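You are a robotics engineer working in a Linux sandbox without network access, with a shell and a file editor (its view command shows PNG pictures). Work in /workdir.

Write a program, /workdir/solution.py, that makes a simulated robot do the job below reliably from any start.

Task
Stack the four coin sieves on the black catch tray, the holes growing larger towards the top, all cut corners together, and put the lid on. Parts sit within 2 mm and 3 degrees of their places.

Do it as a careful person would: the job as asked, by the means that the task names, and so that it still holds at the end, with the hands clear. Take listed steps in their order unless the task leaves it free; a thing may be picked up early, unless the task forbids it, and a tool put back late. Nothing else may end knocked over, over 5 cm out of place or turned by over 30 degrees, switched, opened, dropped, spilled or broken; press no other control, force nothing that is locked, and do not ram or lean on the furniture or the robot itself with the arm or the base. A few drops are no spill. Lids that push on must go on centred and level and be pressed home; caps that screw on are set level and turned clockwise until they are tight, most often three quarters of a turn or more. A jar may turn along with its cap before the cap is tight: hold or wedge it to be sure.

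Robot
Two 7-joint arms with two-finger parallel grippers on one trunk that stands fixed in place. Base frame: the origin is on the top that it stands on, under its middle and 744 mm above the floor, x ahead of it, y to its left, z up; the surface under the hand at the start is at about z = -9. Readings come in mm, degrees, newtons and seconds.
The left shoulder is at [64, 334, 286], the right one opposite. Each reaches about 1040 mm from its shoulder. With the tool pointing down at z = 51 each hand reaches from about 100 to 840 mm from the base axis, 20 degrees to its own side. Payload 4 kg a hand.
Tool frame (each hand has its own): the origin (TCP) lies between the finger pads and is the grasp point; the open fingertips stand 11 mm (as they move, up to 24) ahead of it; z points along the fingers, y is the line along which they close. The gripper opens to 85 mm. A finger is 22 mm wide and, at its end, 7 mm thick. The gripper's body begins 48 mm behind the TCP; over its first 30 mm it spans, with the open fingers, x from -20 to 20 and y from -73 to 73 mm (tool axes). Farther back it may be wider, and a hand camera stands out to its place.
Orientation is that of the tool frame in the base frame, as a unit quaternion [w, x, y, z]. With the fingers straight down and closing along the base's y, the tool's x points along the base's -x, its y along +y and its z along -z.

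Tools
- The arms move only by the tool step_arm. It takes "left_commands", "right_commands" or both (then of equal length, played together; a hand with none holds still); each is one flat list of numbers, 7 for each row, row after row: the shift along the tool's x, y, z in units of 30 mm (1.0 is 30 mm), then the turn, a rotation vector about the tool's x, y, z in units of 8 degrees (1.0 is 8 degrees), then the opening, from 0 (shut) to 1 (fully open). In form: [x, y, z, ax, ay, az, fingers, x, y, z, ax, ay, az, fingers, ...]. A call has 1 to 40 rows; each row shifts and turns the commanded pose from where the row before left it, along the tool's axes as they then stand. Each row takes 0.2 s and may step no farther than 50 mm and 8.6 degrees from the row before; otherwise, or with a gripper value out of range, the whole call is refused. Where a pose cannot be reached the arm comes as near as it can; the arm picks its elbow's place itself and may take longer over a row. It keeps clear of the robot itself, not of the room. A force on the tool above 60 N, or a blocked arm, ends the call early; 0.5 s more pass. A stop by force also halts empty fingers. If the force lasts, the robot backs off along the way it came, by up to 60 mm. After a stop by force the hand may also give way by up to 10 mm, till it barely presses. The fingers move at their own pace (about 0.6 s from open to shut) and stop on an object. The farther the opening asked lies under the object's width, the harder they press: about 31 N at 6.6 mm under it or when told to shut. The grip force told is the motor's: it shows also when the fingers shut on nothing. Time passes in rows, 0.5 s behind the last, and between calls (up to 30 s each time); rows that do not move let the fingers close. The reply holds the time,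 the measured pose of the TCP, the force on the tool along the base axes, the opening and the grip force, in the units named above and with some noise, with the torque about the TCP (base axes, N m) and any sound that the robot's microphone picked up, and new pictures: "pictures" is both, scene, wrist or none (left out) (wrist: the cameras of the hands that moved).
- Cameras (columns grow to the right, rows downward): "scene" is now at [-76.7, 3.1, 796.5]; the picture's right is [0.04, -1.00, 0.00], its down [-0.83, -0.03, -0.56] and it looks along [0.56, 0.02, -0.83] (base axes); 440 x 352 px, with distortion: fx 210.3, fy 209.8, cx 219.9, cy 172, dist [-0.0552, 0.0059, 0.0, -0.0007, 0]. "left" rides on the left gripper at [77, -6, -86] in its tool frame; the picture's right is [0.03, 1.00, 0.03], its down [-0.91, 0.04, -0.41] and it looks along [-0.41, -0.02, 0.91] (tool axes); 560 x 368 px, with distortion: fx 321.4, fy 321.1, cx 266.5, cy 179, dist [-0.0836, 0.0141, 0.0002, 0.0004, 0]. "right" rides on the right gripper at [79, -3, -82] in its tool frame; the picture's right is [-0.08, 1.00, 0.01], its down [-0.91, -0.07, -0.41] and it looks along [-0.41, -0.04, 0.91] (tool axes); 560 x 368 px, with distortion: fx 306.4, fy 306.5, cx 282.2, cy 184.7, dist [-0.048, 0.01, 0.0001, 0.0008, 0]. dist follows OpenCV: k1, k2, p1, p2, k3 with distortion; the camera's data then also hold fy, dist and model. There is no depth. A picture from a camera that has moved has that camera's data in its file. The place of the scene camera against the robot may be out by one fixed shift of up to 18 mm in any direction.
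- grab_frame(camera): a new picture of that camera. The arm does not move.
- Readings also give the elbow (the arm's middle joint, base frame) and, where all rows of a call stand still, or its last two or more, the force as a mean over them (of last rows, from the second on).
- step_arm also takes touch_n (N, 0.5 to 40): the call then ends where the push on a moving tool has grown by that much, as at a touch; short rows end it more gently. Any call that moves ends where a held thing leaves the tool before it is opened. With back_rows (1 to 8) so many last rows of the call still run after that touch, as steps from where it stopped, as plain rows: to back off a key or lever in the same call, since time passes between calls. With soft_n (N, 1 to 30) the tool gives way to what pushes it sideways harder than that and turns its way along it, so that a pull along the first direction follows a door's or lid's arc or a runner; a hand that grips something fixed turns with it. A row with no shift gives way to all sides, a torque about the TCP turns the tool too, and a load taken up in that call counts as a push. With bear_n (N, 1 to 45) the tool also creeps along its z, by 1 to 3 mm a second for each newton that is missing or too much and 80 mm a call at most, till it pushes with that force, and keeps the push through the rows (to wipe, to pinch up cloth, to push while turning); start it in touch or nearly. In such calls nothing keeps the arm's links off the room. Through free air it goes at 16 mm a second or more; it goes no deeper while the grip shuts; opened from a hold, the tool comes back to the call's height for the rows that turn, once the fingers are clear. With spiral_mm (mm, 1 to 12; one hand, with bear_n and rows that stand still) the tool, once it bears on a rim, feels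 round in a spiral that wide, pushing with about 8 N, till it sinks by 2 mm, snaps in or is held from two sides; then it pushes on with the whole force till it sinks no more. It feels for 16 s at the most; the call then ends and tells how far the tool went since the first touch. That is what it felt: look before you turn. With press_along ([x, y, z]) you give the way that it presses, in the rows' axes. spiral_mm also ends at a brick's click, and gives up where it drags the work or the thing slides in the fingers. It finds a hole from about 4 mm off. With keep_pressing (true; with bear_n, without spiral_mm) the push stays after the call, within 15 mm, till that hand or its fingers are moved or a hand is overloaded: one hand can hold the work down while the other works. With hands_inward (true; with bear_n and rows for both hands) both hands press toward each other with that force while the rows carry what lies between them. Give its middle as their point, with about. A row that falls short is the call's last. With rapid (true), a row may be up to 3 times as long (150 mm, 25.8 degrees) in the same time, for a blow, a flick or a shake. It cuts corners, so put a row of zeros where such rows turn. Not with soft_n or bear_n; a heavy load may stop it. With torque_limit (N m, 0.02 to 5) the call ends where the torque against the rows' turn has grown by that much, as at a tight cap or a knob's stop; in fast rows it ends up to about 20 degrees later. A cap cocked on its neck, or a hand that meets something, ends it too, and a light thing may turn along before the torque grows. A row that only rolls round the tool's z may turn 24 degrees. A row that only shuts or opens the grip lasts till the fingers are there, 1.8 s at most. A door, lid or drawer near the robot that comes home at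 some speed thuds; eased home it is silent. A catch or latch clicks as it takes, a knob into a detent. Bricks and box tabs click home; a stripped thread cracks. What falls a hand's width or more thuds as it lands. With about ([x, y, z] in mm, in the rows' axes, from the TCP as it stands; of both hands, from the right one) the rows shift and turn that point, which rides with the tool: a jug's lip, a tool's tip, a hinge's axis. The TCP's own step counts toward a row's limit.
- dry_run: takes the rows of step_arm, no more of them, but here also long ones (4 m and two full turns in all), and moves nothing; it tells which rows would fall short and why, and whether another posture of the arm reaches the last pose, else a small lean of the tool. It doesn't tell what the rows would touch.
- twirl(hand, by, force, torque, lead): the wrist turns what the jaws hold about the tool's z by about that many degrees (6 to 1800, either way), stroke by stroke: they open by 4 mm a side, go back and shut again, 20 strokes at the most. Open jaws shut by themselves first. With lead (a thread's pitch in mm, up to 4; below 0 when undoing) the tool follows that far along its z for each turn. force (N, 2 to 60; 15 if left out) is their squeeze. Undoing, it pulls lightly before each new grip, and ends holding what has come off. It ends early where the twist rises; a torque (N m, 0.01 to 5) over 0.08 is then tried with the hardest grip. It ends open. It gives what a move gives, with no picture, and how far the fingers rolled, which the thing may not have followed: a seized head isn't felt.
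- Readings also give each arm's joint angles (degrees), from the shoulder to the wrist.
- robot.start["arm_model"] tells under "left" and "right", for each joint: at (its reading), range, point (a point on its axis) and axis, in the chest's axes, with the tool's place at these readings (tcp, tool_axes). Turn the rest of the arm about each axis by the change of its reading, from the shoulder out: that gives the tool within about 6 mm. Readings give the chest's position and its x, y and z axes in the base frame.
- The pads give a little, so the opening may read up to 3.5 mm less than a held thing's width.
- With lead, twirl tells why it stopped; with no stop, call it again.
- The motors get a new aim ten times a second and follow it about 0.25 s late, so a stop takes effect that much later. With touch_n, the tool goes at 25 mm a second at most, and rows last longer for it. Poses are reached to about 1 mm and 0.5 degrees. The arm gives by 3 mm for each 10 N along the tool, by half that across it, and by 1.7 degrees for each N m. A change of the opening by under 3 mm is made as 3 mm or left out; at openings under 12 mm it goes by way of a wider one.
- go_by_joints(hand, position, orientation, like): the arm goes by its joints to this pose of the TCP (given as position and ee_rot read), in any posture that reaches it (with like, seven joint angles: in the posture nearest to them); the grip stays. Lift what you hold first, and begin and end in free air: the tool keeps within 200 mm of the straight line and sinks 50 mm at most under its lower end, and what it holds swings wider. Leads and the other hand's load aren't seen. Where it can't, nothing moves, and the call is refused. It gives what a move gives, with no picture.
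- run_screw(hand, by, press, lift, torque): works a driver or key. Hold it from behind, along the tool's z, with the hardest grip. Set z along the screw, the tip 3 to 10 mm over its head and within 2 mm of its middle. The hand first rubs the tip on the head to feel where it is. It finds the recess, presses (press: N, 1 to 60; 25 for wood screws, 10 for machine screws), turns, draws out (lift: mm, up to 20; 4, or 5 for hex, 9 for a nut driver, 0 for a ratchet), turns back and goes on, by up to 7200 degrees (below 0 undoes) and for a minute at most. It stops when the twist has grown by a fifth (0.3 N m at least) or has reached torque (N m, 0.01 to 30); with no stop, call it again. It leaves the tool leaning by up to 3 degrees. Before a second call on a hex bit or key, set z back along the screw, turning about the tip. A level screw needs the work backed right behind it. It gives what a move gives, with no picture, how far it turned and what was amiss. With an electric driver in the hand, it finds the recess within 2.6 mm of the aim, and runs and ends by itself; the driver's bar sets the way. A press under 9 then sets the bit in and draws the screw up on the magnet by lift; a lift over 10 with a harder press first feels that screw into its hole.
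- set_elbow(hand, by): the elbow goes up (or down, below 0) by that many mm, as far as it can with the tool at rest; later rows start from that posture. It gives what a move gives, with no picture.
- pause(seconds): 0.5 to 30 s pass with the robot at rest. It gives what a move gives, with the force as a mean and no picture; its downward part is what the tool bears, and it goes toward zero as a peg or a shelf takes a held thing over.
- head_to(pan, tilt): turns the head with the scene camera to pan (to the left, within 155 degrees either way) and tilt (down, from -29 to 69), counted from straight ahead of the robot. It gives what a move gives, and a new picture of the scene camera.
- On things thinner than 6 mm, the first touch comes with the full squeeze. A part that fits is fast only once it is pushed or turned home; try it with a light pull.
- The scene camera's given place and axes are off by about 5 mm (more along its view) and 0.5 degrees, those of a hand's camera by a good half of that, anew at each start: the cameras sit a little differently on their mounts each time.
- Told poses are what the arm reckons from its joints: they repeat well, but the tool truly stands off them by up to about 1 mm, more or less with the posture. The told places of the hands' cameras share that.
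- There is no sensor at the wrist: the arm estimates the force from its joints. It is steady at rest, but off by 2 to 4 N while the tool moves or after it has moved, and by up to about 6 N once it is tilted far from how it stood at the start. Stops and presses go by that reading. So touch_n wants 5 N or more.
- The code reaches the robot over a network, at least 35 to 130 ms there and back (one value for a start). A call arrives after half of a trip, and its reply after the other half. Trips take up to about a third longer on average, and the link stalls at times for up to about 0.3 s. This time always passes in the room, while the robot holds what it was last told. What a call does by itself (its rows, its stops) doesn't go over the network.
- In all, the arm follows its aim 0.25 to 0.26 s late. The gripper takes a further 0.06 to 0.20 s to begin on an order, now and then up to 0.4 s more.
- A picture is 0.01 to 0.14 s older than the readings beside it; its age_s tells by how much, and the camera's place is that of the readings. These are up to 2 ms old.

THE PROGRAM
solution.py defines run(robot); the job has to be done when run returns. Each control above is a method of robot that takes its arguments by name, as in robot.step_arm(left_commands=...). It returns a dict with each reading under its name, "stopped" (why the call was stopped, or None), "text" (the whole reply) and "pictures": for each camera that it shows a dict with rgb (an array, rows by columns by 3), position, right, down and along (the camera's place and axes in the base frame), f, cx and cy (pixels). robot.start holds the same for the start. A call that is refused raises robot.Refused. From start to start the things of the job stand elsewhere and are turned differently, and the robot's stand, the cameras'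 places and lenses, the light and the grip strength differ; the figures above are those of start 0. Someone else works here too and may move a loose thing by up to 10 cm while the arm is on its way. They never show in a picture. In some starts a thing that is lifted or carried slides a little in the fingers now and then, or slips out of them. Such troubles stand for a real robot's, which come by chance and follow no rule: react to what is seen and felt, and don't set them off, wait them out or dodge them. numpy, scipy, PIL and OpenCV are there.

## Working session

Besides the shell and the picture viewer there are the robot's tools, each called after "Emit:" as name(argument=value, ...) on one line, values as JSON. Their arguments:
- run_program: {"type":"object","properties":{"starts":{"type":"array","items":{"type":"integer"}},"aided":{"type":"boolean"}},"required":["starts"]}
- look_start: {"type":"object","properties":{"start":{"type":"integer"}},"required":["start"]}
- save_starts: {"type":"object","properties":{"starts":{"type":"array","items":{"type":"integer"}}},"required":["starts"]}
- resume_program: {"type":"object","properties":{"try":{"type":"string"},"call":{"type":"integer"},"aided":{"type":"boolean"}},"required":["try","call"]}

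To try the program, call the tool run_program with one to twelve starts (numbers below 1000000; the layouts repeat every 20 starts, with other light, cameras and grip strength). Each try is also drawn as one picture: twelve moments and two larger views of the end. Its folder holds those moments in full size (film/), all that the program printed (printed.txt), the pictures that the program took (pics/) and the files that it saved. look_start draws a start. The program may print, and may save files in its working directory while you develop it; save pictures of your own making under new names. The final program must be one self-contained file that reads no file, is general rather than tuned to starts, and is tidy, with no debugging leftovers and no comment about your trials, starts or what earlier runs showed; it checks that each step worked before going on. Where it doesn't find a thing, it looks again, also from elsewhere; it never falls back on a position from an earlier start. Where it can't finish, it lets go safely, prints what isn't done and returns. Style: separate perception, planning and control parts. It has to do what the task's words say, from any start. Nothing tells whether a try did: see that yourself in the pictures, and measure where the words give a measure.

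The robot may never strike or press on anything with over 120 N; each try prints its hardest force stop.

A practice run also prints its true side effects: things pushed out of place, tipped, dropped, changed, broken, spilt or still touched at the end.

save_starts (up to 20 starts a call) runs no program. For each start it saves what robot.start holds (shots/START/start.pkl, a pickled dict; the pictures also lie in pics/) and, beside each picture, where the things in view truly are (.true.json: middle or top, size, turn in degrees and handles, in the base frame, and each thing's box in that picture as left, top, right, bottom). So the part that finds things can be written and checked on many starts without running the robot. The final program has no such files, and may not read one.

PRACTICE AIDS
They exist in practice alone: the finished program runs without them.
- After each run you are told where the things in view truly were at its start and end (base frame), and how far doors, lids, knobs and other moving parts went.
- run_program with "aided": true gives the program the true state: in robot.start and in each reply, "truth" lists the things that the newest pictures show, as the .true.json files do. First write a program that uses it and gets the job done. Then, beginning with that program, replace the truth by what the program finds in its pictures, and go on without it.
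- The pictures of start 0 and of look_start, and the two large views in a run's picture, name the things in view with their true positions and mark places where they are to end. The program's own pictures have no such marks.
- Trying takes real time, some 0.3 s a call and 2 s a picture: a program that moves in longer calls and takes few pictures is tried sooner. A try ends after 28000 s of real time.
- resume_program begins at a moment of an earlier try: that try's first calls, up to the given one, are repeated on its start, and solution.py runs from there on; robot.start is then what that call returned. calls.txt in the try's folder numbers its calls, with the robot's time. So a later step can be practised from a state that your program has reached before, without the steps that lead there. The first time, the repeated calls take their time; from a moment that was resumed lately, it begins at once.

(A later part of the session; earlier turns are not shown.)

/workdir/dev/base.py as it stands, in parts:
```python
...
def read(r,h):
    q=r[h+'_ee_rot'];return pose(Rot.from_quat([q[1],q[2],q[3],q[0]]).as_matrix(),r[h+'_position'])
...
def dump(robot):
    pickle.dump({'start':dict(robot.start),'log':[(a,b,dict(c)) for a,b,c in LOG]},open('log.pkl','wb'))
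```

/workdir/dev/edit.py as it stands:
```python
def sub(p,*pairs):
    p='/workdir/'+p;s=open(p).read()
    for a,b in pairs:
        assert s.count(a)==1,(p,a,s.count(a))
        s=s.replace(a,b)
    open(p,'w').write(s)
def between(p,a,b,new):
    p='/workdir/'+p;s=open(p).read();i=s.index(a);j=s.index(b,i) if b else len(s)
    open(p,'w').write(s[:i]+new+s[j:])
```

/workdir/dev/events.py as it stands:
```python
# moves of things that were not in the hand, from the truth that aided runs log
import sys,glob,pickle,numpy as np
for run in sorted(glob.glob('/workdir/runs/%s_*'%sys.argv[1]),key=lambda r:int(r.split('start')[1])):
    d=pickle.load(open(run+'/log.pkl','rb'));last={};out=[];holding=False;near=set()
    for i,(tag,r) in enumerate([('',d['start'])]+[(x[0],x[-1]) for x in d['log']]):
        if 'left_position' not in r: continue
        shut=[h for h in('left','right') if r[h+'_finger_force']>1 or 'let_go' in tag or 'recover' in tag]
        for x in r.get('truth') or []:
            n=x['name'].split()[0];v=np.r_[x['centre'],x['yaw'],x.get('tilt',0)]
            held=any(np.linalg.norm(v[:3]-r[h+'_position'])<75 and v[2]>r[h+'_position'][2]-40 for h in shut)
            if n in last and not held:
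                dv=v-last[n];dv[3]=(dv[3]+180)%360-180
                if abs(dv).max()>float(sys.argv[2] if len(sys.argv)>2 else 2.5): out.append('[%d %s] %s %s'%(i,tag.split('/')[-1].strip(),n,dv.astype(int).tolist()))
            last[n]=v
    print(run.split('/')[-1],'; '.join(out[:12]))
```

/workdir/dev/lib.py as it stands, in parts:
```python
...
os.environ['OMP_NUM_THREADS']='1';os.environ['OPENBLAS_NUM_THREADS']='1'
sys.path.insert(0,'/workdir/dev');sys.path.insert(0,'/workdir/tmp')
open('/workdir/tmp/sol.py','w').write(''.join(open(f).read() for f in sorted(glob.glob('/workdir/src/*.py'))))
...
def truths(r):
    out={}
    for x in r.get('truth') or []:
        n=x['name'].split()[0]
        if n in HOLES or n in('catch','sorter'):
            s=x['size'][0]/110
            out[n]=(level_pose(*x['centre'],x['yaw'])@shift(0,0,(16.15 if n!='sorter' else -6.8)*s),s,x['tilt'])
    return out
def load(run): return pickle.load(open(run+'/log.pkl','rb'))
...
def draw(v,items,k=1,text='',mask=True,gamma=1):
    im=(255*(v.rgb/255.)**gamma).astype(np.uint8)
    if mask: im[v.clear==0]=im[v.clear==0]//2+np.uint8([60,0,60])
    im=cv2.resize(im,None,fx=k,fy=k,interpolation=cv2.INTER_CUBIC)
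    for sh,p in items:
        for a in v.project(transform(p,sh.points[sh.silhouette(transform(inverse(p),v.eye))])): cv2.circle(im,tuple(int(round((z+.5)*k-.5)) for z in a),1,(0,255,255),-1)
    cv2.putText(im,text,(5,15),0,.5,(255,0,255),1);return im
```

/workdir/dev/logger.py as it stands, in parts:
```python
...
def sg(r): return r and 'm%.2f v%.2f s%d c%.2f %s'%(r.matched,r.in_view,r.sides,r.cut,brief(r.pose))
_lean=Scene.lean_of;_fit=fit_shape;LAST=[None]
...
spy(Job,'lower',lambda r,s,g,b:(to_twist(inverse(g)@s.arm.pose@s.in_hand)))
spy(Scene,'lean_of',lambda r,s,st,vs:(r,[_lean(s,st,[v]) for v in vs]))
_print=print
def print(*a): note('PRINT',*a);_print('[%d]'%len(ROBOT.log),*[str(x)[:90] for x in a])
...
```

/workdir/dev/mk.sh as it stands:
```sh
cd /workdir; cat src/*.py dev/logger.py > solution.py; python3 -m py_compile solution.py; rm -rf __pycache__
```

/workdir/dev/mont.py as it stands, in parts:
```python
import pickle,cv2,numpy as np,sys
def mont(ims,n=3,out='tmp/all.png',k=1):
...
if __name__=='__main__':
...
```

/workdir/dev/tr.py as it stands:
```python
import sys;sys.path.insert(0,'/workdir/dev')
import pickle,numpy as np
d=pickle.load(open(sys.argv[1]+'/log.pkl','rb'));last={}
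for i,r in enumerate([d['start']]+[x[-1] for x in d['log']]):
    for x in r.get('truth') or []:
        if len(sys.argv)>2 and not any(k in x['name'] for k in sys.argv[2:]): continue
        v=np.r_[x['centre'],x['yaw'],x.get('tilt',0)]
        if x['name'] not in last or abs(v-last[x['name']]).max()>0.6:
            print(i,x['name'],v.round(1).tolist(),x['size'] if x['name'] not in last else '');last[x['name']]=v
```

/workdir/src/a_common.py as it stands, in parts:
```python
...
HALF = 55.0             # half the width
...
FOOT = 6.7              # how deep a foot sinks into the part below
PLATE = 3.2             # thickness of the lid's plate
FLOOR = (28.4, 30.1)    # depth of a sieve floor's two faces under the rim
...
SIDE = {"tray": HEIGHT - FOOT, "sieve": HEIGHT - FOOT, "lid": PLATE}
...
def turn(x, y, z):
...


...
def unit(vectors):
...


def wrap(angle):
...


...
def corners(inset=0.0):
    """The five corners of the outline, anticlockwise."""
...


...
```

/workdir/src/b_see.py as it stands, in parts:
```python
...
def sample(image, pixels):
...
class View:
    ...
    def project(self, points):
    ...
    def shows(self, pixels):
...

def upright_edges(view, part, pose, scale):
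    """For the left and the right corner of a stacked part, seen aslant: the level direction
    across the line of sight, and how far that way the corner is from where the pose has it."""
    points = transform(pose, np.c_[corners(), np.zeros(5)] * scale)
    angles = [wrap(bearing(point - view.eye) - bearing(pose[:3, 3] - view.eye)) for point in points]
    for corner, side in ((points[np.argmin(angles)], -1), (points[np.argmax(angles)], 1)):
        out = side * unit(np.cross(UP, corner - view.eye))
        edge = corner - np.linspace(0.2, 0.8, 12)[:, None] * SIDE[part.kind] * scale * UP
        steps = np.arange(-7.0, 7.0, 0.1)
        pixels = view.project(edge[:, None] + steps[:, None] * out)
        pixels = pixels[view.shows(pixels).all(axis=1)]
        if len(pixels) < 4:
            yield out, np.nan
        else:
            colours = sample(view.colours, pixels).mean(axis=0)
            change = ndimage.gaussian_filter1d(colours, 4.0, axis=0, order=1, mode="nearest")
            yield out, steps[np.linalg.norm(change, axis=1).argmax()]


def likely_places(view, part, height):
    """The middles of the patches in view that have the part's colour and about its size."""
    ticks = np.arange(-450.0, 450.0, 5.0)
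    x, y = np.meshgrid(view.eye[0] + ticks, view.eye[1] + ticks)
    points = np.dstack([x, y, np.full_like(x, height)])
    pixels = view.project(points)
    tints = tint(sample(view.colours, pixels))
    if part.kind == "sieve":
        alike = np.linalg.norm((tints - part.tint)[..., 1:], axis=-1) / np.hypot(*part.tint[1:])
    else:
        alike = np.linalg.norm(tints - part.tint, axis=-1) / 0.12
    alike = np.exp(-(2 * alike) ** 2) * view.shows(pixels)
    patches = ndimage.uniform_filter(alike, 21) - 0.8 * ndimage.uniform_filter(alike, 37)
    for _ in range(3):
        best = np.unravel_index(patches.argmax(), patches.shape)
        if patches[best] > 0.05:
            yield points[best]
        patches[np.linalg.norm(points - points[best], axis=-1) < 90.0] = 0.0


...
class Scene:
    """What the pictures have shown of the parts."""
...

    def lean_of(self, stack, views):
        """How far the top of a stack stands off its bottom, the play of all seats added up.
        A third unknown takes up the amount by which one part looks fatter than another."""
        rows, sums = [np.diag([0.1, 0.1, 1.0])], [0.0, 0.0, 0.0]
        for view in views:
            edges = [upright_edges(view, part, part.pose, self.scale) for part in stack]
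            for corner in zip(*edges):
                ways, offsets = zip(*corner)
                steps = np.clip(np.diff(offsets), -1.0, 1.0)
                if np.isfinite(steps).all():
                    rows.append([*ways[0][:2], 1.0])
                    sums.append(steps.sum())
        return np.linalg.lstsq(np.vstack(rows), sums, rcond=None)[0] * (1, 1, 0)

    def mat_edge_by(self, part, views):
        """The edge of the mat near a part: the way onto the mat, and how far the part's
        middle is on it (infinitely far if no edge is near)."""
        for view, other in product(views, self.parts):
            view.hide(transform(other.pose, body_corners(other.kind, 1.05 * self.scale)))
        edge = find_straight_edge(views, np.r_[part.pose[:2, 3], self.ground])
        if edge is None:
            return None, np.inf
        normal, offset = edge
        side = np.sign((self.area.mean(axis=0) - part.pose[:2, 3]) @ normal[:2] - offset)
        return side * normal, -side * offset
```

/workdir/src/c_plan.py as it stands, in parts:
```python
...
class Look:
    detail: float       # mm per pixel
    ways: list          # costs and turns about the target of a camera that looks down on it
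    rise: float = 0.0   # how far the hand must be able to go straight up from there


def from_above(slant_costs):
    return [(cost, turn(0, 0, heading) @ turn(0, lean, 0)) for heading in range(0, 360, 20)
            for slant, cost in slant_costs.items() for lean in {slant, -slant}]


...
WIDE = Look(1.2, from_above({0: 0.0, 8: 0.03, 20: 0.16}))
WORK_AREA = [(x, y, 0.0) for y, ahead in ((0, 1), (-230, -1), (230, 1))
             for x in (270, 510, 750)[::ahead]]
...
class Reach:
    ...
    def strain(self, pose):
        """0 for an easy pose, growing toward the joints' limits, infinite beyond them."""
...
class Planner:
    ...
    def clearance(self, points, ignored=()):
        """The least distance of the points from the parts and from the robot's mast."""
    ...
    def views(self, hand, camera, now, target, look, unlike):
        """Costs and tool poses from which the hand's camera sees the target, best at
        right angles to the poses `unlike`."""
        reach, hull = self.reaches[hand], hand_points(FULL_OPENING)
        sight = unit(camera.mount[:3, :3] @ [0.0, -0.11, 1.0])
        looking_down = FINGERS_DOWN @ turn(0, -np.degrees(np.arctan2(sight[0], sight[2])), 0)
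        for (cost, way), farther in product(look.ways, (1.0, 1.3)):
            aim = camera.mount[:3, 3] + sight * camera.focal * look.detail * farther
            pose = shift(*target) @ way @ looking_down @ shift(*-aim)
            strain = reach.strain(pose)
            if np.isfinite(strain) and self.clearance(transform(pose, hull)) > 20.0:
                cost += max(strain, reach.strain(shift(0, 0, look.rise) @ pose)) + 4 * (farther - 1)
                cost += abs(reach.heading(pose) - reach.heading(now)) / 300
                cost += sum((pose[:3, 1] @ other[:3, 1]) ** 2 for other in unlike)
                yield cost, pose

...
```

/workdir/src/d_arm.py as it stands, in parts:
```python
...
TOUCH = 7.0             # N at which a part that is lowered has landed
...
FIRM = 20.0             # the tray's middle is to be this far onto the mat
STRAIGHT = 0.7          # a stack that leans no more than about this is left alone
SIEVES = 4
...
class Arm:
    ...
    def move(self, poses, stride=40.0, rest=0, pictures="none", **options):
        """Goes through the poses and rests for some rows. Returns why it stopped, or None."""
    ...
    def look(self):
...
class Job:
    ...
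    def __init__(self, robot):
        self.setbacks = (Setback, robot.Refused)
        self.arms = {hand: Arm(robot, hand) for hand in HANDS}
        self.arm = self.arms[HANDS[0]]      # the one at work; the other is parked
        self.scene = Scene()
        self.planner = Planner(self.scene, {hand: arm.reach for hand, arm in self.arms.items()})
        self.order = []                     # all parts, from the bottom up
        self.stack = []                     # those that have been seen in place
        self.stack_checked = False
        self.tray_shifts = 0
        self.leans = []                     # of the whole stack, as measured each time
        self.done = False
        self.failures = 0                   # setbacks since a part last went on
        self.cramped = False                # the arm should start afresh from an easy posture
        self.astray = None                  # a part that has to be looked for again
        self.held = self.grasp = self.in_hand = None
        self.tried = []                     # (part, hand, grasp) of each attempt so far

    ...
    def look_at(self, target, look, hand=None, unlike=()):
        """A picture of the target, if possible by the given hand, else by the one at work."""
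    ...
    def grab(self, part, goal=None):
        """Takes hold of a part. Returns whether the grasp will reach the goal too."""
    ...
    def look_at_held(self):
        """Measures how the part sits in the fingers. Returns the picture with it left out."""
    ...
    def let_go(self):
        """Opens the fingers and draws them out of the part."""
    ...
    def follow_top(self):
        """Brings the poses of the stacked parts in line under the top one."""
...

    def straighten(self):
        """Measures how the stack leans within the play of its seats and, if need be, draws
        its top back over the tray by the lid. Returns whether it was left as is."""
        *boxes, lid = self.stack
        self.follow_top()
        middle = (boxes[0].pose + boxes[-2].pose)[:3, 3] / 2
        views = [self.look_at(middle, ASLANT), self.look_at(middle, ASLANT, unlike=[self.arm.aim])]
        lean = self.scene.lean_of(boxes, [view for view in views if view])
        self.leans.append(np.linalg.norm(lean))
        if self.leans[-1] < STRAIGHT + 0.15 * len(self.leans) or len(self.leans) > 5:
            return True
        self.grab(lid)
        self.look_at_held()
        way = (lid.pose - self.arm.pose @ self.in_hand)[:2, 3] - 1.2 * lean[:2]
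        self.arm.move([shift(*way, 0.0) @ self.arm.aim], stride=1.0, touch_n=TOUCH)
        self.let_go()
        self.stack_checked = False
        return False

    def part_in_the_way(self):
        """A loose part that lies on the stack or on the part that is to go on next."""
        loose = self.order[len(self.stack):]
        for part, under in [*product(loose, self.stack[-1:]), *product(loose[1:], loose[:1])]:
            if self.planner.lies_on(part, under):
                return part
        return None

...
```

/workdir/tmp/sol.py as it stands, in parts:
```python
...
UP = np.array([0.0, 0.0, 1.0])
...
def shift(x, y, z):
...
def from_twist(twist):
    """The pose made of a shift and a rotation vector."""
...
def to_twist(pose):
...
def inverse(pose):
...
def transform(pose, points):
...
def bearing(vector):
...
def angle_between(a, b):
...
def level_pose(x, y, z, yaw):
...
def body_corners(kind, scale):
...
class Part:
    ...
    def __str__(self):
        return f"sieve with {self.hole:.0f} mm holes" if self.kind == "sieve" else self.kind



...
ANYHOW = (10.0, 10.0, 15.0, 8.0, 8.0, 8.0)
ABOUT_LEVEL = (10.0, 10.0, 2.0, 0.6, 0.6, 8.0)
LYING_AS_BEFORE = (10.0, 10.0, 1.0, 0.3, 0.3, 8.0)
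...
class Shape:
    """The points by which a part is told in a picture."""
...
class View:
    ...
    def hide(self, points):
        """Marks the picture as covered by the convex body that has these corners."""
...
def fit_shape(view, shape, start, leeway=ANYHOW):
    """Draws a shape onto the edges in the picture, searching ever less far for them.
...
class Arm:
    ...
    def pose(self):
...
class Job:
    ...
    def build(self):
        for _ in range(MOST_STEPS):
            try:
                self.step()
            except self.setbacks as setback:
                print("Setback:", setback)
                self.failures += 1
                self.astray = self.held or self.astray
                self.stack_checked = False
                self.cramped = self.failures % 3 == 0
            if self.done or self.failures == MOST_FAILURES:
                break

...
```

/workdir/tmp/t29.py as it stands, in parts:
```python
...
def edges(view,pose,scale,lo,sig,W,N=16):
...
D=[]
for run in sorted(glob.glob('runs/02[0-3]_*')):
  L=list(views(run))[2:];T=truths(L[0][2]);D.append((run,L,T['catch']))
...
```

```bash
cd /workdir && sed -i 's/runs\/02\[0-3\]_\*/runs\/01[6-9]_*/' tmp/t29.py && cat > tmp/t31.py <<'E'
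import sys;sys.path.insert(0,'tmp')
from t29 import *
def ev(lee,sp,show=False):
  res=[]
  for run,L,(tray,s,_) in D:
    rows=[]
    for i,tag,r,v in L:
      lid=tray@shift(0,0,105.6*s);sg=fit_shape(v,Shape(Part('lid'),s,sp),lid,lee);F=sg.pose@shift(0,0,-105.6*s)
      eye=transform(inverse(tray),v.eye);ax=int(abs(eye[0])>abs(eye[1]));M=[]
      for base in(tray,F):
        E=[list(edges(v,base@shift(0,0,25.6*s*k),s,.2,.4,np.float32([1,1,1]))) for k in range(5)]
        o=np.median([[e[1] for e in x] for x in E],2);n=np.array([e[0] for e in E[0]])@tray[:3,:3]
        M.append((o[:,0]-o[:,1])/(n[0,ax]-n[1,ax]))
      A,B=M
      rows.append((ax,v.hand[0],round(bearing(eye)),round(angle_between(eye-(0,0,45),UP)),A[4]-A[0],B[4]-B[0],-B[4],to_twist(inverse(lid)@sg.pose),'m%.2f'%sg.matched))
    for ax in(0,1):
      a=np.array([r[3:7] for r in rows if r[0]==ax]);a[:,1:]-=np.nanmean(a[:,1:],0);res+=list(a)
    if show:
      print(run)
      for r in sorted(rows,key=lambda r:r[:4]): print('  ',*r[:4],np.array(r[4:7]),*r[7:])
  res=np.array(res);print(lee,sp,'all',np.nanstd(res[:,1:],0),'56',np.nanstd(res[res[:,0]>50,1:],0))
ev(ANYHOW,1.5,True)
ev(ABOUT_LEVEL,1.5)
ev((10,10,3,.6,.6,1),1.5)
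E
python3 tmp/t31.py 2>&1 | grep -v -i warn
```

```text
runs/016_start10
   0 l -86 56 [ 0.46  1.01 -0.07] [ 2.61 -0.9  -1.57  0.98 -0.21 -0.67] m0.92
   0 l -85 43 [0.2  1.02 0.15] [ 3.02 -0.08 -1.95  0.83 -0.33 -0.48] m1.00
   0 r -89 43 [0.36 1.   0.23] [ 3.04 -0.96 -2.33  0.41 -0.43 -0.61] m0.96
   0 r -89 57 [ 0.32  0.98 -0.12] [ 3.08 -2.03 -2.41  0.44 -0.35 -0.89] m0.92
   0 r 92 43 [1.55 0.99 0.52] [ 1.08 -0.15 -0.25 -0.96  0.26 -0.39] m0.99
   0 r 92 57 [1.36 0.81 0.43] [ 0.73 -2.07 -0.03 -0.29  0.29 -0.7 ] m0.93
   1 l -178 45 [-0.32 -1.16  0.44] [ 2.02 -0.46 -1.79 -0.4  -0.74 -0.5 ] m1.00
   1 l 4 55 [-0.77 -0.28  0.16] [ 2.91 -0.09 -1.99  0.18  0.96 -0.21] m0.92
   1 l 5 42 [-0.86 -0.83  0.36] [ 2.52 -0.03 -1.76 -0.06  0.85 -0.14] m0.96
   1 r -177 42 [ 0.47 -1.09  0.53] [ 2.07 -1.82 -0.88 -0.73 -1.01 -0.7 ] m1.00
   1 r 1 41 [-0.23 -0.82  0.53] [ 1.36 -0.93 -1.62 -0.3   1.26 -0.03] m1.00
runs/017_start11
   0 l 89 42 [ 0.06 -0.12  0.06] [ 1.14  0.37 -1.65 -0.1   0.11  1.02] m0.93
   0 l 89 56 [ nan  nan 0.09] [ 1.25  0.65 -1.53 -0.04  0.13  0.84] m0.73
   0 r -91 42 [ 1.34  1.18 -0.04] [ 1.43  0.05 -2.27  1.13  0.1   1.01] m0.99
   0 r -91 56 [1.5  1.06 0.01] [ 1.46 -0.82 -1.79  1.15  0.22  0.92] m0.89
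   0 r 90 42 [-0.09 -0.17  0.02] [ 1.03 -0.62 -1.74  0.11  0.05  0.94] m0.95
   0 r 91 56 [ nan  nan 0.02] [ 1.02 -0.65 -1.36  0.15 -0.02  0.89] m0.87
   1 l -1 41 [1.15 1.09 0.04] [ 1.37  1.4  -0.99  0.01  0.83  1.32] m0.99
   1 l 0 56 [1.28 1.34 0.3 ] [ 3.02  1.57 -0.73  0.08  0.86  1.52] m0.88
   1 l 179 42 [ 0.06  0.06 -0.26] [ 0.22  1.43 -1.36 -0.02 -0.72  0.9 ] m0.97
   1 l 179 56 [-0.14  0.22 -0.29] [ 1.85  1.57 -1.3   0.19 -0.12  1.02] m0.91
   1 r -179 42 [ 0.32  0.2  -0.22] [ 0.81 -0.29 -1.34 -0.06 -0.81  0.76] m0.97
   1 r -179 56 [-0.03 -0.04 -0.3 ] [-0.21 -0.59 -0.55 -0.   -1.04  0.72] m0.92
runs/018_start13
   0 l -93 42 [1.79 0.5  0.87] [ 1.15  0.6  -2.31  0.17  0.72 -0.21] m0.87
   0 l -93 55 [1.72 1.34 0.35] [ 0.37 -0.95 -2.23  1.1   0.2  -0.58] m0.90
   0 l 92 43 [1.21 1.37 0.58] [ 1.05  0.17 -1.93 -0.65 -0.12 -0.23] m1.00
   0 l 92 58 [1.09 1.23 0.71] [ 0.91  1.53 -1.46 -0.63 -0.11 -0.17] m0.92
   0 r -90 44 [0.89 1.3  0.43] [ 0.51 -0.15 -1.47  1.07 -0.19 -0.2 ] m0.98
   1 l -177 42 [-0.21 -0.76  0.6 ] [ 1.49  0.2  -1.63 -0.26 -0.59 -0.62] m1.00
   1 l -177 55 [-0.29 -0.32  0.46] [ 3.18  0.52 -1.51 -0.02 -0.06 -0.46] m0.89
   1 r -180 40 [ 0.2  -0.2   0.52] [ 1.12  0.77 -2.39 -0.23  0.13  0.09] m1.00
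   1 r -180 54 [ 0.32 -0.31  0.45] [ 1.55  0.73 -2.18 -0.35  0.14 -0.01] m0.91
   1 r -2 43 [-0.45 -0.25  0.74] [ 1.82  0.14 -0.81  0.19  1.02  0.13] m1.00
   1 r -2 57 [ nan  nan 0.79] [ 2.94  0.07 -0.51  0.28  1.1   0.17] m0.90
runs/019_start17
   0 l -90 42 [ 0.11  0.37 -0.54] [ 0.47 -0.49 -0.02  1.3  -0.1  -0.62] m1.00
   0 l 90 42 [ 0.79  1.13 -0.32] [ 0.09  0.3   0.31 -1.07 -0.19 -0.18] m0.99
   0 l 90 56 [ 0.81  1.3  -0.38] [-0.12  2.3  -0.04 -0.68 -0.28  0.18] m0.90
   0 r -88 57 [ 0.36  0.49 -0.75] [-0.63 -3.68 -0.35  0.85 -0.   -0.95] m0.89
   0 r -87 43 [ 0.33  0.69 -0.66] [-0.74 -1.68 -0.27  0.75 -0.12 -0.81] m0.92
   0 r 91 41 [ 0.93  0.75 -0.35] [-1.05  2.29 -0.89 -0.52  0.06 -0.32] m0.98
   1 l 0 42 [-0.88 -0.63  0.01] [ 1.06  1.03 -0.35  0.17  1.04 -0.44] m1.00
   1 l 0 56 [-0.86 -0.23 -0.08] [ 2.    0.72 -0.4   0.36  1.13 -0.45] m0.90
   1 l 180 42 [ 0.1  -0.44  0.17] [-0.9  -0.92  0.18 -0.3  -0.95 -0.64] m1.00
   1 l 180 56 [-0.04 -0.23  0.09] [-2.26 -0.53  0.28 -0.09 -0.94 -0.58] m0.88
   1 r 178 41 [-0.36 -0.39 -0.05] [-1.74  0.56  0.46 -0.06 -0.84 -0.55] m1.00
   1 r 178 57 [-0.33  0.3  -0.31] [-3.26  0.79 -0.51  0.33 -0.7  -0.14] m0.88
(10.0, 10.0, 15.0, 8.0, 8.0, 8.0) 1.5 all [0.46 0.36 0.17] 56 [0.46 0.35 0.2 ]
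(10.0, 10.0, 2.0, 0.6, 0.6, 8.0) 1.5 all [0.46 0.33 0.15] 56 [0.46 0.33 0.19]
(10, 10, 3, 0.6, 0.6, 1) 1.5 all [0.46 0.35 0.14] 56 [0.46 0.35 0.16]
```

```bash
cd /workdir && python3 - <<'E'
import sys;sys.path.insert(0,'dev')
from edit import *
sub('src/c_plan.py',('''    rise: float = 0.0   # how far the hand must be able to go straight up from there
''',''),
('''            strain = reach.strain(pose)
            if np.isfinite(strain) and self.clearance(transform(pose, hull)) > 20.0:
                cost += max(strain, reach.strain(shift(0, 0, look.rise) @ pose)) + 4 * (farther - 1)
''','''            cost += reach.strain(pose) + 4 * (farther - 1)
            if np.isfinite(cost) and self.clearance(transform(pose, hull)) > 20.0:
'''))
between('src/c_plan.py','def from_above','WORK_AREA =','''def from_above(detail, slant_costs):
    return Look(detail, [(cost, turn(0, 0, heading) @ turn(0, lean, 0))
                         for slant, cost in slant_costs.items()
                         for lean, heading in product({slant, -slant}, range(0, 360, 20))])


def from_beside(direction):
    return Look(0.76, [(cost, turn(0, 0, direction) @ turn(0, slant, 0) @ turn(0, 0, roll))
                       for slant, cost in {50: 0.0, 42: 0.1, 34: 0.7}.items()
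                       for roll in range(0, 360, 20)])


CLOSE = from_above(0.72, {0: 0.0, 8: 0.16, 20: 1.0})
WIDE = from_above(1.2, {0: 0.0, 8: 0.03, 20: 0.16})
''')
between('src/b_see.py','def upright_edges','def likely_places','''def upright_edges(view, pose, scale):
    """For the right and the left corner of a stacked part, seen from beside: how a shift
    (x, y) and a turn of the part move it outward, and how far out it is from this pose."""
    points = transform(pose, np.c_[corners(), np.zeros(5)] * scale)
    angles = [wrap(bearing(point - view.eye) - bearing(pose[:3, 3] - view.eye)) for point in points]
    depths = np.linspace(0.2, 0.8, 12)[:, None, None] * SIDE["sieve"] * scale
    steps = np.arange(-5.0, 5.0, 0.05)
    for i, side in ((np.argmin(angles), -1), (np.argmax(angles), 1)):
        out = side * unit(np.cross(UP, points[i] - view.eye))
        wall = points[i] - points[(i + side) % 5]
        pixels = view.project(points[i] - depths * pose[:3, 2] + np.outer(steps, wall / (wall @ out)))
        colours = sample(view.colours, pixels)[view.shows(pixels).all(axis=1)]
        change = ndimage.gaussian_filter1d(colours.sum(0), 8.0, axis=0, order=1, mode="nearest")
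        offset = steps[np.linalg.norm(change, axis=1).argmax()] if len(colours) > 3 else np.nan
        yield np.r_[out[:2], np.cross(points[i] - pose[:3, 3], out)[2] / HALF, offset]


''')
between('src/b_see.py','    def lean_of','    def mat_edge_by','''    def lean_of(self, stack, views):
        """How far each part of the whole stack stands off the tray (x, y), as the play of the
        seats adds up. In each picture the lid tells which way is up."""
        lid = stack[-1]
        depths = (PLATE + SIDE["sieve"] * np.arange(len(stack) - 1))[::-1] * self.scale
        rows, steps = [np.diag([0.3, 0.3, 1.0])], [np.zeros((3, len(depths)))]
        for view in views:
            sighting = fit_shape(view, Shape(lid, self.scale, 2.0), lid.pose, ABOUT_LEVEL)
            sways = np.array([np.subtract(*upright_edges(view, pose, self.scale))
                              for pose in (sighting.pose @ shift(0, 0, -depth) for depth in depths)])
            if sighting.matched > 0.7 and np.isfinite(sways).all():
                rows.append(sways[0, :3])
                steps.append(np.clip(np.diff(sways[:, 3], append=0.0), -3 * PLAY, 3 * PLAY))
        return np.linalg.lstsq(np.vstack(rows), np.vstack(steps), rcond=None)[0][:2].T.cumsum(axis=0)

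''')
sub('src/a_common.py',('''PLATE = 3.2 ''','''PLAY = 0.5              # of a foot in its seat, to each side
PLATE = 3.2 '''))
between('src/d_arm.py','    def straighten','    def part_in_the_way','''    def straighten(self):
        """Measures from all sides how the stack leans and, if need be, draws its top back
        over the tray by the lid. Returns whether it stood straight."""
        lid = self.stack[-1]
        self.follow_top()
        middle = self.stack[2].pose[:3, 3] - 10.0 * UP
        sides = sorted(wrap(bearing(lid.pose[:3, 0]) + np.arange(0, 360, 90)),
                       reverse=self.arm.hand == "left")
        views = [self.look_at(middle, from_beside(side)) for side in sides]
        offsets = self.scene.lean_of(self.stack, [view for view in views if view])
        if np.linalg.norm(offsets, axis=1).max() < STRAIGHT + 0.2 * self.nudges:
            return True
        self.nudges += 1
        self.grab(lid)
        self.look_at_held()
        way = (lid.pose - self.arm.pose @ self.in_hand)[:2, 3] - offsets[-1]
        self.arm.move([shift(*way, 0.0) @ self.arm.aim], stride=1.0, touch_n=TOUCH)
        self.let_go()
        self.stack_checked = False
        return False

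''')
sub('src/d_arm.py',('''STRAIGHT = 0.7          # a stack that leans no more than about this is left alone''','''STRAIGHT = 1.3          # no part is to stand farther than about this off the tray'''),
('''        self.leans = []                     # of the whole stack, as measured each time
''',''),('self.tray_shifts = 0','self.tray_shifts = self.nudges = 0'))
sub('dev/logger.py',("(r,[_lean(s,st,[v]) for v in vs])","(len(vs),r.ravel(),'max %.2f'%np.linalg.norm(r,axis=1).max())"))
E
cat > tmp/t32.py <<'E'
import sys;sys.path.insert(0,'tmp')
from t29 import *
import random
for run,L,(tray,s,_) in D:
    sc=Scene();sc.scale=s;st=[0]*5+[Part('lid',tray@shift(0,0,105.6*s))];G=defaultdict(list)
    for i,tag,r,v in L: G[round(bearing(transform(inverse(tray),v.eye))/90)%4].append(v)
    T=truths(L[0][2]);print(run,'true',np.array([T[n][0][:2,3]-tray[:2,3] for n in('blue','yellow','red','green','sorter')]).ravel());print('   ',sc.lean_of(st,[x[3] for x in L]).ravel())
    for n in(4,3):
        R=np.array([sc.lean_of(st,[random.choice(G[k]) for k in random.sample(range(4),n)]) for _ in range(20)]);print('   ',n,R.mean(0)[-1],R.std(0)[-1])
E
python3 tmp/t32.py
```

```text
runs/016_start10 true [-1.  0. -1.  1. -2.  1. -2.  0. -2.  0.]
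    [-0.42  0.23 -0.76  0.75 -1.07  0.8  -1.14  0.28 -1.23 -0.09]
    4 [-1.28 -0.09] [0.11 0.08]
    3 [-1.35 -0.07] [0.22 0.22]
runs/017_start11 true [1. 1. 1. 1. 1. 2. 0. 2. 0. 1.]
    [0.14 0.26 0.27 0.46 0.23 0.95 0.07 0.96 0.13 0.94]
    4 [0.16 0.96] [0.09 0.14]
    3 [0.33 0.82] [0.41 0.27]
runs/018_start13 true [ 0.  0.  0.  0.  0.  0.  0. -1.  1. -1.]
    [ 0.1  -0.52  0.29 -0.21  0.28 -0.71  0.37 -1.24  1.14 -1.44]
    4 [ 1.19 -1.43] [0.07 0.05]
    3 [ 1.11 -1.42] [0.14 0.12]
runs/019_start17 true [ 0.  0.  0.  0.  0.  0.  0.  0.  0. -1.]
    [ 0.2   0.56  0.46  0.4   0.77  0.18  0.82 -0.05  0.43 -0.31]
    4 [ 0.41 -0.25] [0.09 0.12]
    3 [ 0.55 -0.18] [0.28 0.22]
```

```bash
cd /workdir && bash dev/mk.sh && cat > dev/res.py <<'E'
# end state and setbacks of runs NNN (aided logs)
import sys;sys.path.insert(0,'/workdir/dev')
from lib import *
for run in sorted(glob.glob('/workdir/runs/%s_*'%sys.argv[1]),key=lambda r:int(r.split('start')[1])):
    N=open(run+'/notes.txt').read().split('\n')
    print(run.split('/')[-1],N[-2].split('] ')[1][:9],' '.join(l.split('lean_of ')[1][0]+':'+l.split('max ')[1] for l in N if 'lean_of' in l),'|',' ; '.join(l.replace('PRINT ','').replace('Setback: ','').replace('sieve with ','').replace(' mm holes','')[:60] for l in N if 'PRINT' in l and 'Done:' not in l))
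E
```

```text
(no output)
```

Emit:
run_program(starts=[20,21,22,23,24,25,26,27], aided=true)

```text
start 20: the program ran to its end; ended at 389 s after 226 calls; force stops 0; side effects: none; picture: runs/024_start20/film.png
truly, at the start (base frame, mm): catch tray middle [520.0, 164.0, 11.0], turned 47.0 degrees; blue coin sieve middle [318.0, -144.0, 11.0], turned -80.0 degrees; yellow coin sieve middle [688.0, 126.0, 11.0], turned 1.0 degrees; red coin sieve middle [322.0, 126.0, 11.0], turned 13.0 degrees; green coin sieve middle [704.0, -129.0, 11.0], turned -179.0 degrees; sorter lid middle [497.0, -121.0, 12.0], turned -1.0 degrees; grey desk pad middle [525.0, 9.0, -7.0], turned -176.0 degrees
truly, at the end (base frame, mm): catch tray middle [524.0, 126.0, 11.0], turned 47.0 degrees; blue coin sieve middle [523.0, 126.0, 36.0], turned 47.0 degrees; yellow coin sieve middle [523.0, 125.0, 62.0], turned 47.0 degrees; red coin sieve middle [524.0, 125.0, 88.0], turned 47.0 degrees; green coin sieve middle [524.0, 125.0, 113.0], turned 47.0 degrees; sorter lid middle [525.0, 126.0, 140.0], turned 47.0 degrees
[32] Setback: the tray is no longer where it was
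[88] Setback: stopped in row 6 (left hand): the held thing left the tool; the commanded pose is now the 
[226] Done: the sieves are stacked on the tray and the lid is on.

start 21: the program ran to its end; ended at 274 s after 161 calls; force stops 0; side effects: none; picture: runs/024_start21/film.png
truly, at the start (base frame, mm): catch tray middle [467.0, -115.0, 12.0], turned -26.0 degrees; blue coin sieve middle [366.0, 178.0, 12.0], turned -63.0 degrees; yellow coin sieve middle [278.0, -7.0, 12.0], turned 118.0 degrees; red coin sieve middle [524.0, 164.0, 12.0], turned -65.0 degrees; green coin sieve middle [716.0, 158.0, 12.0], turned 179.0 degrees; sorter lid middle [643.0, -61.0, 13.0], turned -123.0 degrees; grey desk pad middle [530.0, 34.0, -6.0], turned -3.0 degrees
truly, at the end (base frame, mm): catch tray middle [469.0, -81.0, 12.0], turned -26.0 degrees; blue coin sieve middle [470.0, -81.0, 37.0], turned -26.0 degrees; yellow coin sieve middle [469.0, -81.0, 62.0], turned -26.0 degrees; red coin sieve middle [469.0, -81.0, 87.0], turned -26.0 degrees; green coin sieve middle [470.0, -81.0, 113.0], turned -27.0 degrees; sorter lid middle [470.0, -81.0, 139.0], turned -27.0 degrees
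[161] Done: the sieves are stacked on the tray and the lid is on.

start 22: the program ran to its end; ended at 361 s after 211 calls; force stops 0; side effects: none; picture: runs/024_start22/film.png
truly, at the start (base frame, mm): catch tray middle [450.0, 52.0, 9.0], turned -16.0 degrees; blue coin sieve middle [238.0, -181.0, 10.0], turned 171.0 degrees; yellow coin sieve middle [244.0, 52.0, 10.0], turned 170.0 degrees; red coin sieve middle [582.0, -224.0, 10.0], turned -171.0 degrees; green coin sieve middle [665.0, -78.0, 10.0], turned 55.0 degrees; sorter lid middle [400.0, -285.0, 11.0], turned 145.0 degrees; grey desk pad middle [403.0, -110.0, -8.0], turned 168.0 degrees
truly, at the end (base frame, mm): catch tray middle [441.0, 7.0, 10.0], turned -17.0 degrees; blue coin sieve middle [441.0, 7.0, 37.0], turned -17.0 degrees; yellow coin sieve middle [441.0, 7.0, 63.0], turned -17.0 degrees; red coin sieve middle [442.0, 7.0, 90.0], turned -17.0 degrees; green coin sieve middle [441.0, 7.0, 116.0], turned -17.0 degrees; sorter lid middle [441.0, 6.0, 143.0], turned -17.0 degrees
[35] Setback: the tray is no longer where it was
[99] Setback: the sieve with 19 mm holes is not seated
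[211] Done: the sieves are stacked on the tray and the lid is on.

start 23: the program ran to its end; ended at 331 s after 175 calls; force stops 0; side effects: none; picture: runs/024_start23/film.png
truly, at the start (base frame, mm): catch tray middle [583.0, 56.0, 13.0], turned 36.0 degrees; blue coin sieve middle [328.0, -103.0, 13.0], turned -70.0 degrees; yellow coin sieve middle [738.0, 109.0, 13.0], turned -161.0 degrees; red coin sieve middle [280.0, 66.0, 13.0], turned -160.0 degrees; green coin sieve middle [726.0, -142.0, 13.0], turned 26.0 degrees; sorter lid middle [528.0, -142.0, 14.0], turned 23.0 degrees; grey desk pad middle [529.0, -3.0, -5.0], turned -178.0 degrees
truly, at the end (base frame, mm): catch tray middle [583.0, 57.0, 13.0], turned 36.0 degrees; blue coin sieve middle [583.0, 57.0, 38.0], turned 36.0 degrees; yellow coin sieve middle [583.0, 58.0, 64.0], turned 36.0 degrees; red coin sieve middle [583.0, 58.0, 89.0], turned 36.0 degrees; green coin sieve middle [583.0, 58.0, 115.0], turned 36.0 degrees; sorter lid middle [583.0, 57.0, 141.0], turned 36.0 degrees
[175] Done: the sieves are stacked on the tray and the lid is on.

start 24: the program ran to its end; ended at 291 s after 176 calls; force stops 0; side effects: none; picture: runs/024_start24/film.png
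truly, at the start (base frame, mm): catch tray middle [392.0, 108.0, 19.0], turned 68.0 degrees; blue coin sieve middle [213.0, -71.0, 19.0], turned 112.0 degrees; yellow coin sieve middle [610.0, 154.0, 19.0], turned 115.0 degrees; red coin sieve middle [182.0, 71.0, 19.0], turned 17.0 degrees; green coin sieve middle [645.0, -52.0, 19.0], turned -83.0 degrees; sorter lid middle [479.0, -90.0, 20.0], turned 104.0 degrees; grey desk pad middle [415.0, 3.0, 0.0], turned -174.0 degrees
truly, at the end (base frame, mm): catch tray middle [393.0, 108.0, 19.0], turned 68.0 degrees; blue coin sieve middle [393.0, 108.0, 45.0], turned 68.0 degrees; yellow coin sieve middle [393.0, 109.0, 71.0], turned 68.0 degrees; red coin sieve middle [393.0, 109.0, 97.0], turned 68.0 degrees; green coin sieve middle [393.0, 108.0, 123.0], turned 68.0 degrees; sorter lid middle [393.0, 108.0, 150.0], turned 68.0 degrees
[176] Done: the sieves are stacked on the tray and the lid is on.

start 25: the program ran to its end; ended at 250 s after 144 calls; force stops 0; side effects: none; picture: runs/024_start25/film.png
truly, at the start (base frame, mm): catch tray middle [410.0, -15.0, 14.0], turned -2.0 degrees; blue coin sieve middle [668.0, 151.0, 14.0], turned -92.0 degrees; yellow coin sieve middle [667.0, -110.0, 14.0], turned 87.0 degrees; red coin sieve middle [224.0, -30.0, 14.0], turned 145.0 degrees; green coin sieve middle [203.0, 106.0, 14.0], turned 93.0 degrees; sorter lid middle [413.0, 214.0, 15.0], turned 96.0 degrees; grey desk pad middle [424.0, 51.0, -4.0], turned 0.0 degrees
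truly, at the end (base frame, mm): catch tray middle [410.0, -15.0, 14.0], turned -2.0 degrees; blue coin sieve middle [410.0, -15.0, 40.0], turned -2.0 degrees; yellow coin sieve middle [410.0, -15.0, 67.0], turned -2.0 degrees; red coin sieve middle [410.0, -15.0, 93.0], turned -2.0 degrees; green coin sieve middle [410.0, -15.0, 120.0], turned -2.0 degrees; sorter lid middle [409.0, -16.0, 147.0], turned -2.0 degrees
[144] Done: the sieves are stacked on the tray and the lid is on.

start 26: the program ran to its end; ended at 246 s after 145 calls; force stops 0; side effects: none; picture: runs/024_start26/film.png
truly, at the start (base frame, mm): catch tray middle [445.0, 10.0, 16.0], turned -171.0 degrees; blue coin sieve middle [192.0, 6.0, 16.0], turned -137.0 degrees; yellow coin sieve middle [658.0, 6.0, 16.0], turned 2.0 degrees; red coin sieve middle [239.0, -140.0, 16.0], turned -133.0 degrees; green coin sieve middle [639.0, -252.0, 16.0], turned 26.0 degrees; sorter lid middle [393.0, -215.0, 17.0], turned -153.0 degrees; grey desk pad middle [436.0, -81.0, -2.0], turned 176.0 degrees
truly, at the end (base frame, mm): catch tray middle [445.0, 10.0, 16.0], turned -171.0 degrees; blue coin sieve middle [445.0, 10.0, 41.0], turned -171.0 degrees; yellow coin sieve middle [445.0, 10.0, 66.0], turned -171.0 degrees; red coin sieve middle [445.0, 10.0, 91.0], turned -171.0 degrees; green coin sieve middle [445.0, 10.0, 116.0], turned -171.0 degrees; sorter lid middle [445.0, 10.0, 143.0], turned -171.0 degrees
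[145] Done: the sieves are stacked on the tray and the lid is on.

start 27: the program ran to its end; ended at 267 s after 149 calls; force stops 0; side effects: none; picture: runs/024_start27/film.png
truly, at the start (base frame, mm): catch tray middle [478.0, 122.0, 13.0], turned -32.0 degrees; blue coin sieve middle [344.0, -150.0, 13.0], turned 55.0 degrees; yellow coin sieve middle [291.0, 69.0, 13.0], turned -136.0 degrees; red coin sieve middle [765.0, 91.0, 13.0], turned -172.0 degrees; green coin sieve middle [761.0, -123.0, 13.0], turned 125.0 degrees; sorter lid middle [562.0, -106.0, 14.0], turned -112.0 degrees; grey desk pad middle [549.0, -12.0, -5.0], turned -175.0 degrees
truly, at the end (base frame, mm): catch tray middle [478.0, 121.0, 13.0], turned -32.0 degrees; blue coin sieve middle [478.0, 122.0, 39.0], turned -32.0 degrees; yellow coin sieve middle [478.0, 122.0, 64.0], turned -31.0 degrees; red coin sieve middle [478.0, 122.0, 90.0], turned -32.0 degrees; green coin sieve middle [478.0, 123.0, 115.0], turned -32.0 degrees; sorter lid middle [478.0, 122.0, 141.0], turned -32.0 degrees
[149] Done: the sieves are stacked on the tray and the lid is on.
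```

```bash
cd /workdir && python3 dev/res.py 024; python3 dev/events.py 024
```

```text
024_start20 cpu 23.43 4:1.48 4:1.14 | [32] the tray is no longer where it was ; [88] stopped in row 6 (left hand): the held thing left the t
024_start21 cpu 14.36 4:0.67 | 
024_start22 cpu 24.63 4:1.05 | [35] the tray is no longer where it was ; [99] the 19 is not seated
024_start23 cpu 17.81 4:1.51 4:0.79 | 
024_start24 cpu 18.17 4:1.54 4:1.10 | 
024_start25 cpu 17.59 4:0.98 | 
024_start26 cpu 16.36 4:0.43 | 
024_start27 cpu 17.61 4:1.01 | 
024_start20 [88 travel 19] yellow [-17, -22, -11, 9, 0]
024_start21 
024_start22 
024_start23 
024_start24 
024_start25 
024_start26 
024_start27 
```

```bash
cd /workdir && grep -E "^\[(2[7-9]|3[0-9])\]" runs/024_start20/notes.txt | grep '\*' | cut -c1-200; echo; grep -E "^\[(3[0-9]|4[0-2]|9[0-9]|10[0-9]|11[0-9])\]" runs/024_start22/notes.txt | grep -E '\*|stopped|touch' | cut -c1-200; python3 dev/tr.py runs/024_start22 yellow catch; python3 - <<'E'
import sys;sys.path.insert(0,'/workdir/dev')
from lib import *
ims=[]
for run,c in(('024_start20',(32,)),('024_start22',(35,99))):
    ims+=[draw(v,[],text=f'{run} {i}',mask=False) for i,tag,r,v in views('runs/'+run) if i in c]
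mont(ims,3,k=1)
E
```

```text
[29]       * mat_edge_by (array([ 0.07, -1.  , -0.  ]), np.float64(0.0))
[32]       * follow tray False m0.48 v0.84 s2 c0.62 [520.4 161.8  25.6] yaw 50.1 tilt 0.0 [-1.27 -1.96  0.38  0.01 -0.04  2.81]
[35]       * locate tray m0.79 v1.00 s5 c0.95 [520.2 164.9  24.5] yaw 46.9 tilt 0.2
[38]       * mat_edge_by (array([ 0.05, -1.  , -0.  ]), np.float64(0.0))

[32]       * mat_edge_by (array([-0.21, -0.98, -0.  ]), np.float64(-9.0))
[35]       * follow tray False m0.44 v0.57 s3 c0.95 [447.6  56.2  22.4] yaw -19.1 tilt 0.0 [-2.65  2.12 -0.15  0.01 -0.01 -2.64]
[38]       * locate tray m0.85 v1.00 s5 c0.95 [449.4  51.6  22.4] yaw -16.5 tilt 0.1
[41]       * mat_edge_by (array([-0.21, -0.98, -0.  ]), np.float64(-9.0))
[91]       * find_held sieve with 19 mm holes m0.98 [ 0.4   0.04  0.17  0.13  0.7  -0.2 ]
[91]       * follow sieve with 17 mm holes True m1.00 v0.67 s4 c-0.47 [440.4   6.6  51.5] yaw -16.7 tilt 0.1 [ 0.18 -0.33  0.71  0.02  0.06 -0.01]
[94]  add/put_on_stack/lower 19 l 170.2 [387.1, 23.0, 82.4] 2.8 [  47   35    7  104   -6   40 -110] stopped in row 6 (left hand): the force on the tool changed by as much as w
[94]       * lower -0.17704759124275427 0.19422365791278823 0.17139548997239196 0.057872714308086784 0.11245629925779842 -0.03941083572293028
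[99]       * locate sieve with 19 mm holes m0.89 v1.00 s5 c0.84 [439.3   8.8  75.7] yaw -16.7 tilt 2.7
[102]       * locate sieve with 19 mm holes m0.99 v1.00 s5 c0.94 [439.8   8.   77.2] yaw -16.8 tilt 0.6
[105]       * follow sieve with 19 mm holes True m0.95 v0.87 s5 c0.93 [440.4   8.5  78.2] yaw -16.8 tilt 0.1 [ 0.37  0.66  0.94 -0.07 -0.02 -0.01]
[112]  set_aside/lower  l 196.2 [343.6, -155.3, 29.2] 2.8 [ 45  55 -27  79  28  52   9] stopped in row 8 (left hand): the force on the tool changed by as much as w
[112]       * lower 0.3799528875273879 -0.20359389880525555 0.021870500096152767 -4.9623087831125676e-18 -0.16208130496294998 3.5083523096605846e-15
[117]       * locate sieve with 17 mm holes m1.00 v1.00 s5 c0.93 [440.2   7.6  50.6] yaw -17.1 tilt 0.5
0 catch tray [450.0, 52.0, 9.0, -16.0, 4.0] [113.0, 113.0, 33.0]
0 yellow coin sieve [244.0, 52.0, 10.0, 170.0, 0.0] [113.0, 113.0, 33.0]
46 catch tray [450.0, 51.0, 10.0, -17.0, 2.0] 
47 catch tray [450.0, 52.0, 16.0, -17.0, 0.0] 
48 catch tray [441.0, 7.0, 34.0, -16.0, 0.0] 
49 catch tray [441.0, 8.0, 19.0, -16.0, 0.0] 
50 catch tray [441.0, 7.0, 11.0, -16.0, 1.0] 
51 catch tray [441.0, 7.0, 10.0, -16.0, 0.0] 
74 catch tray [441.0, 7.0, 11.0, -16.0, 0.0] 
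75 catch tray [441.0, 7.0, 10.0, -17.0, 0.0] 
87 yellow coin sieve [243.0, 53.0, 10.0, 170.0, 0.0] 
88 yellow coin sieve [244.0, 52.0, 23.0, 170.0, 0.0] 
89 yellow coin sieve [244.0, 53.0, 22.0, 170.0, 0.0] 
90 yellow coin sieve [467.0, -42.0, 101.0, -17.0, 1.0] 
91 yellow coin sieve [467.0, -42.0, 102.0, -17.0, 1.0] 
92 yellow coin sieve [441.0, 7.0, 103.0, -17.0, 0.0] 
93 yellow coin sieve [440.0, 8.0, 73.0, -17.0, 0.0] 
94 yellow coin sieve [440.0, 8.0, 63.0, -17.0, 0.0] 
95 yellow coin sieve [441.0, 8.0, 63.0, -17.0, 0.0] 
108 yellow coin sieve [441.0, 8.0, 75.0, -17.0, 0.0] 
110 yellow coin sieve [288.0, -156.0, 61.0, 0.0, 0.0] 
111 yellow coin sieve [288.0, -155.0, 21.0, 0.0, 0.0] 
112 yellow coin sieve [289.0, -156.0, 11.0, 0.0, 0.0] 
113 yellow coin sieve [289.0, -156.0, 10.0, 0.0, 0.0] 
125 yellow coin sieve [288.0, -155.0, 10.0, 0.0, 0.0] 
126 yellow coin sieve [288.0, -155.0, 23.0, 0.0, 0.0] 
127 yellow coin sieve [288.0, -155.0, 22.0, 0.0, 0.0] 
128 yellow coin sieve [392.0, -19.0, 101.0, -17.0, 0.0] 
129 yellow coin sieve [392.0, -19.0, 102.0, -17.0, 0.0] 
130 yellow coin sieve [441.0, 7.0, 103.0, -17.0, 0.0] 
131 yellow coin sieve [441.0, 7.0, 73.0, -17.0, 1.0] 
132 yellow coin sieve [441.0, 7.0, 63.0, -17.0, 0.0] 
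153 yellow coin sieve [441.0, 6.0, 63.0, -17.0, 0.0] 
173 yellow coin sieve [441.0, 7.0, 63.0, -17.0, 0.0] 
```

View /workdir/tmp/all.png

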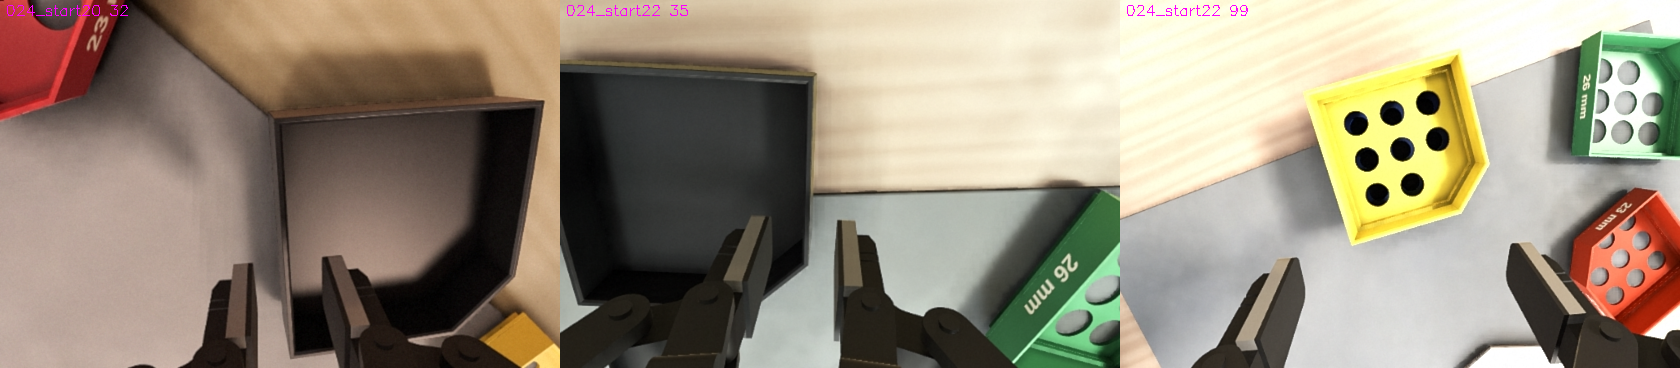

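```bash
cd /workdir && cat > tmp/t33.py <<'E'
import sys;sys.path.insert(0,'dev')
from lib import *
import re
def collect():
  C=[]
  for run in sorted(glob.glob('runs/0*_*')):
    if not os.path.exists(run+'/notes.txt'): continue
    N=open(run+'/notes.txt').read()
    idx={int(m) for m in re.findall(r'\[(\d+)\] +\* follow tray',N)}
    if not idx: continue
    try:
     for i,tag,r,v in views(run):
      T=truths(r)
      if i in idx and 'catch' in T:
        if 'put_on' in tag and 'blue' in T: v.hide(transform(T['blue'][0],body_corners('sieve',T['blue'][1]*1.02)))
        C.append((run[5:],i,'put' in tag,v,T['catch']))
    except Exception as e: print(run,e)
  return C
if not os.path.exists('tmp/trayfollow.pkl'): pickle.dump(collect(),open('tmp/trayfollow.pkl','wb'))
C=pickle.load(open('tmp/trayfollow.pkl','rb'))
def ev(f,name,show=False):
  rng=np.random.default_rng(0);R=[];ims=[];F=[]
  for run,i,put,v,(P,s,tilt) in C:
    for k in range(4):
      st=P@from_twist(rng.normal(size=6)*(1,1,.8,0,0,.4));sh=Shape(Part('tray'),s)
      g=f(v,sh,st);e=to_twist(inverse(P)@g.pose);R.append((put,g.matched,np.hypot(*e[:2]),abs(e[5]),tilt))
      if show and k==0 and (g.matched<.6 or np.hypot(*e[:2])>2.2 or abs(e[5])>1.5): ims.append(draw(v,[(sh,g.pose)],text='%s %d m%.2f %s t%d'%(run,i,g.matched,e[[0,1,5]],tilt),gamma=.7))
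    a=rng.uniform(0,7);F.append(f(v,sh,P@level_pose(*rng.uniform(12,40)*np.r_[np.cos(a),np.sin(a)],0,rng.normal()*10)).matched)
  R=np.array(R)
  for put in(0,1):
    r=R[R[:,0]==put];print(name,'put' if put else 'take',len(r),'m',np.percentile(r[:,1],[0,5,25,50]),'xy',np.percentile(r[:,2],[50,90,97,100]),'yaw',np.percentile(r[:,3],[50,90,97,100]))
  print('   moved',np.percentile(F,[50,90,97,100]))
  if ims: mont(ims[:9],3,k=.9)
if __name__=='__main__': ev(lambda v,sh,st:fit_shape(v,sh,st,LYING_AS_BEFORE),'now',True)
E
python3 tmp/t33.py
```

```text
now take 64 m [0.29 0.49 0.67 0.85] xy [1.74 2.75 3.24 3.61] yaw [0.49 3.61 3.72 3.74]
now put 232 m [0.5  0.59 0.75 0.91] xy [0.97 1.81 2.33 3.59] yaw [0.31 0.69 1.52 3.36]
   moved [0.2  0.61 0.8  0.97]
```

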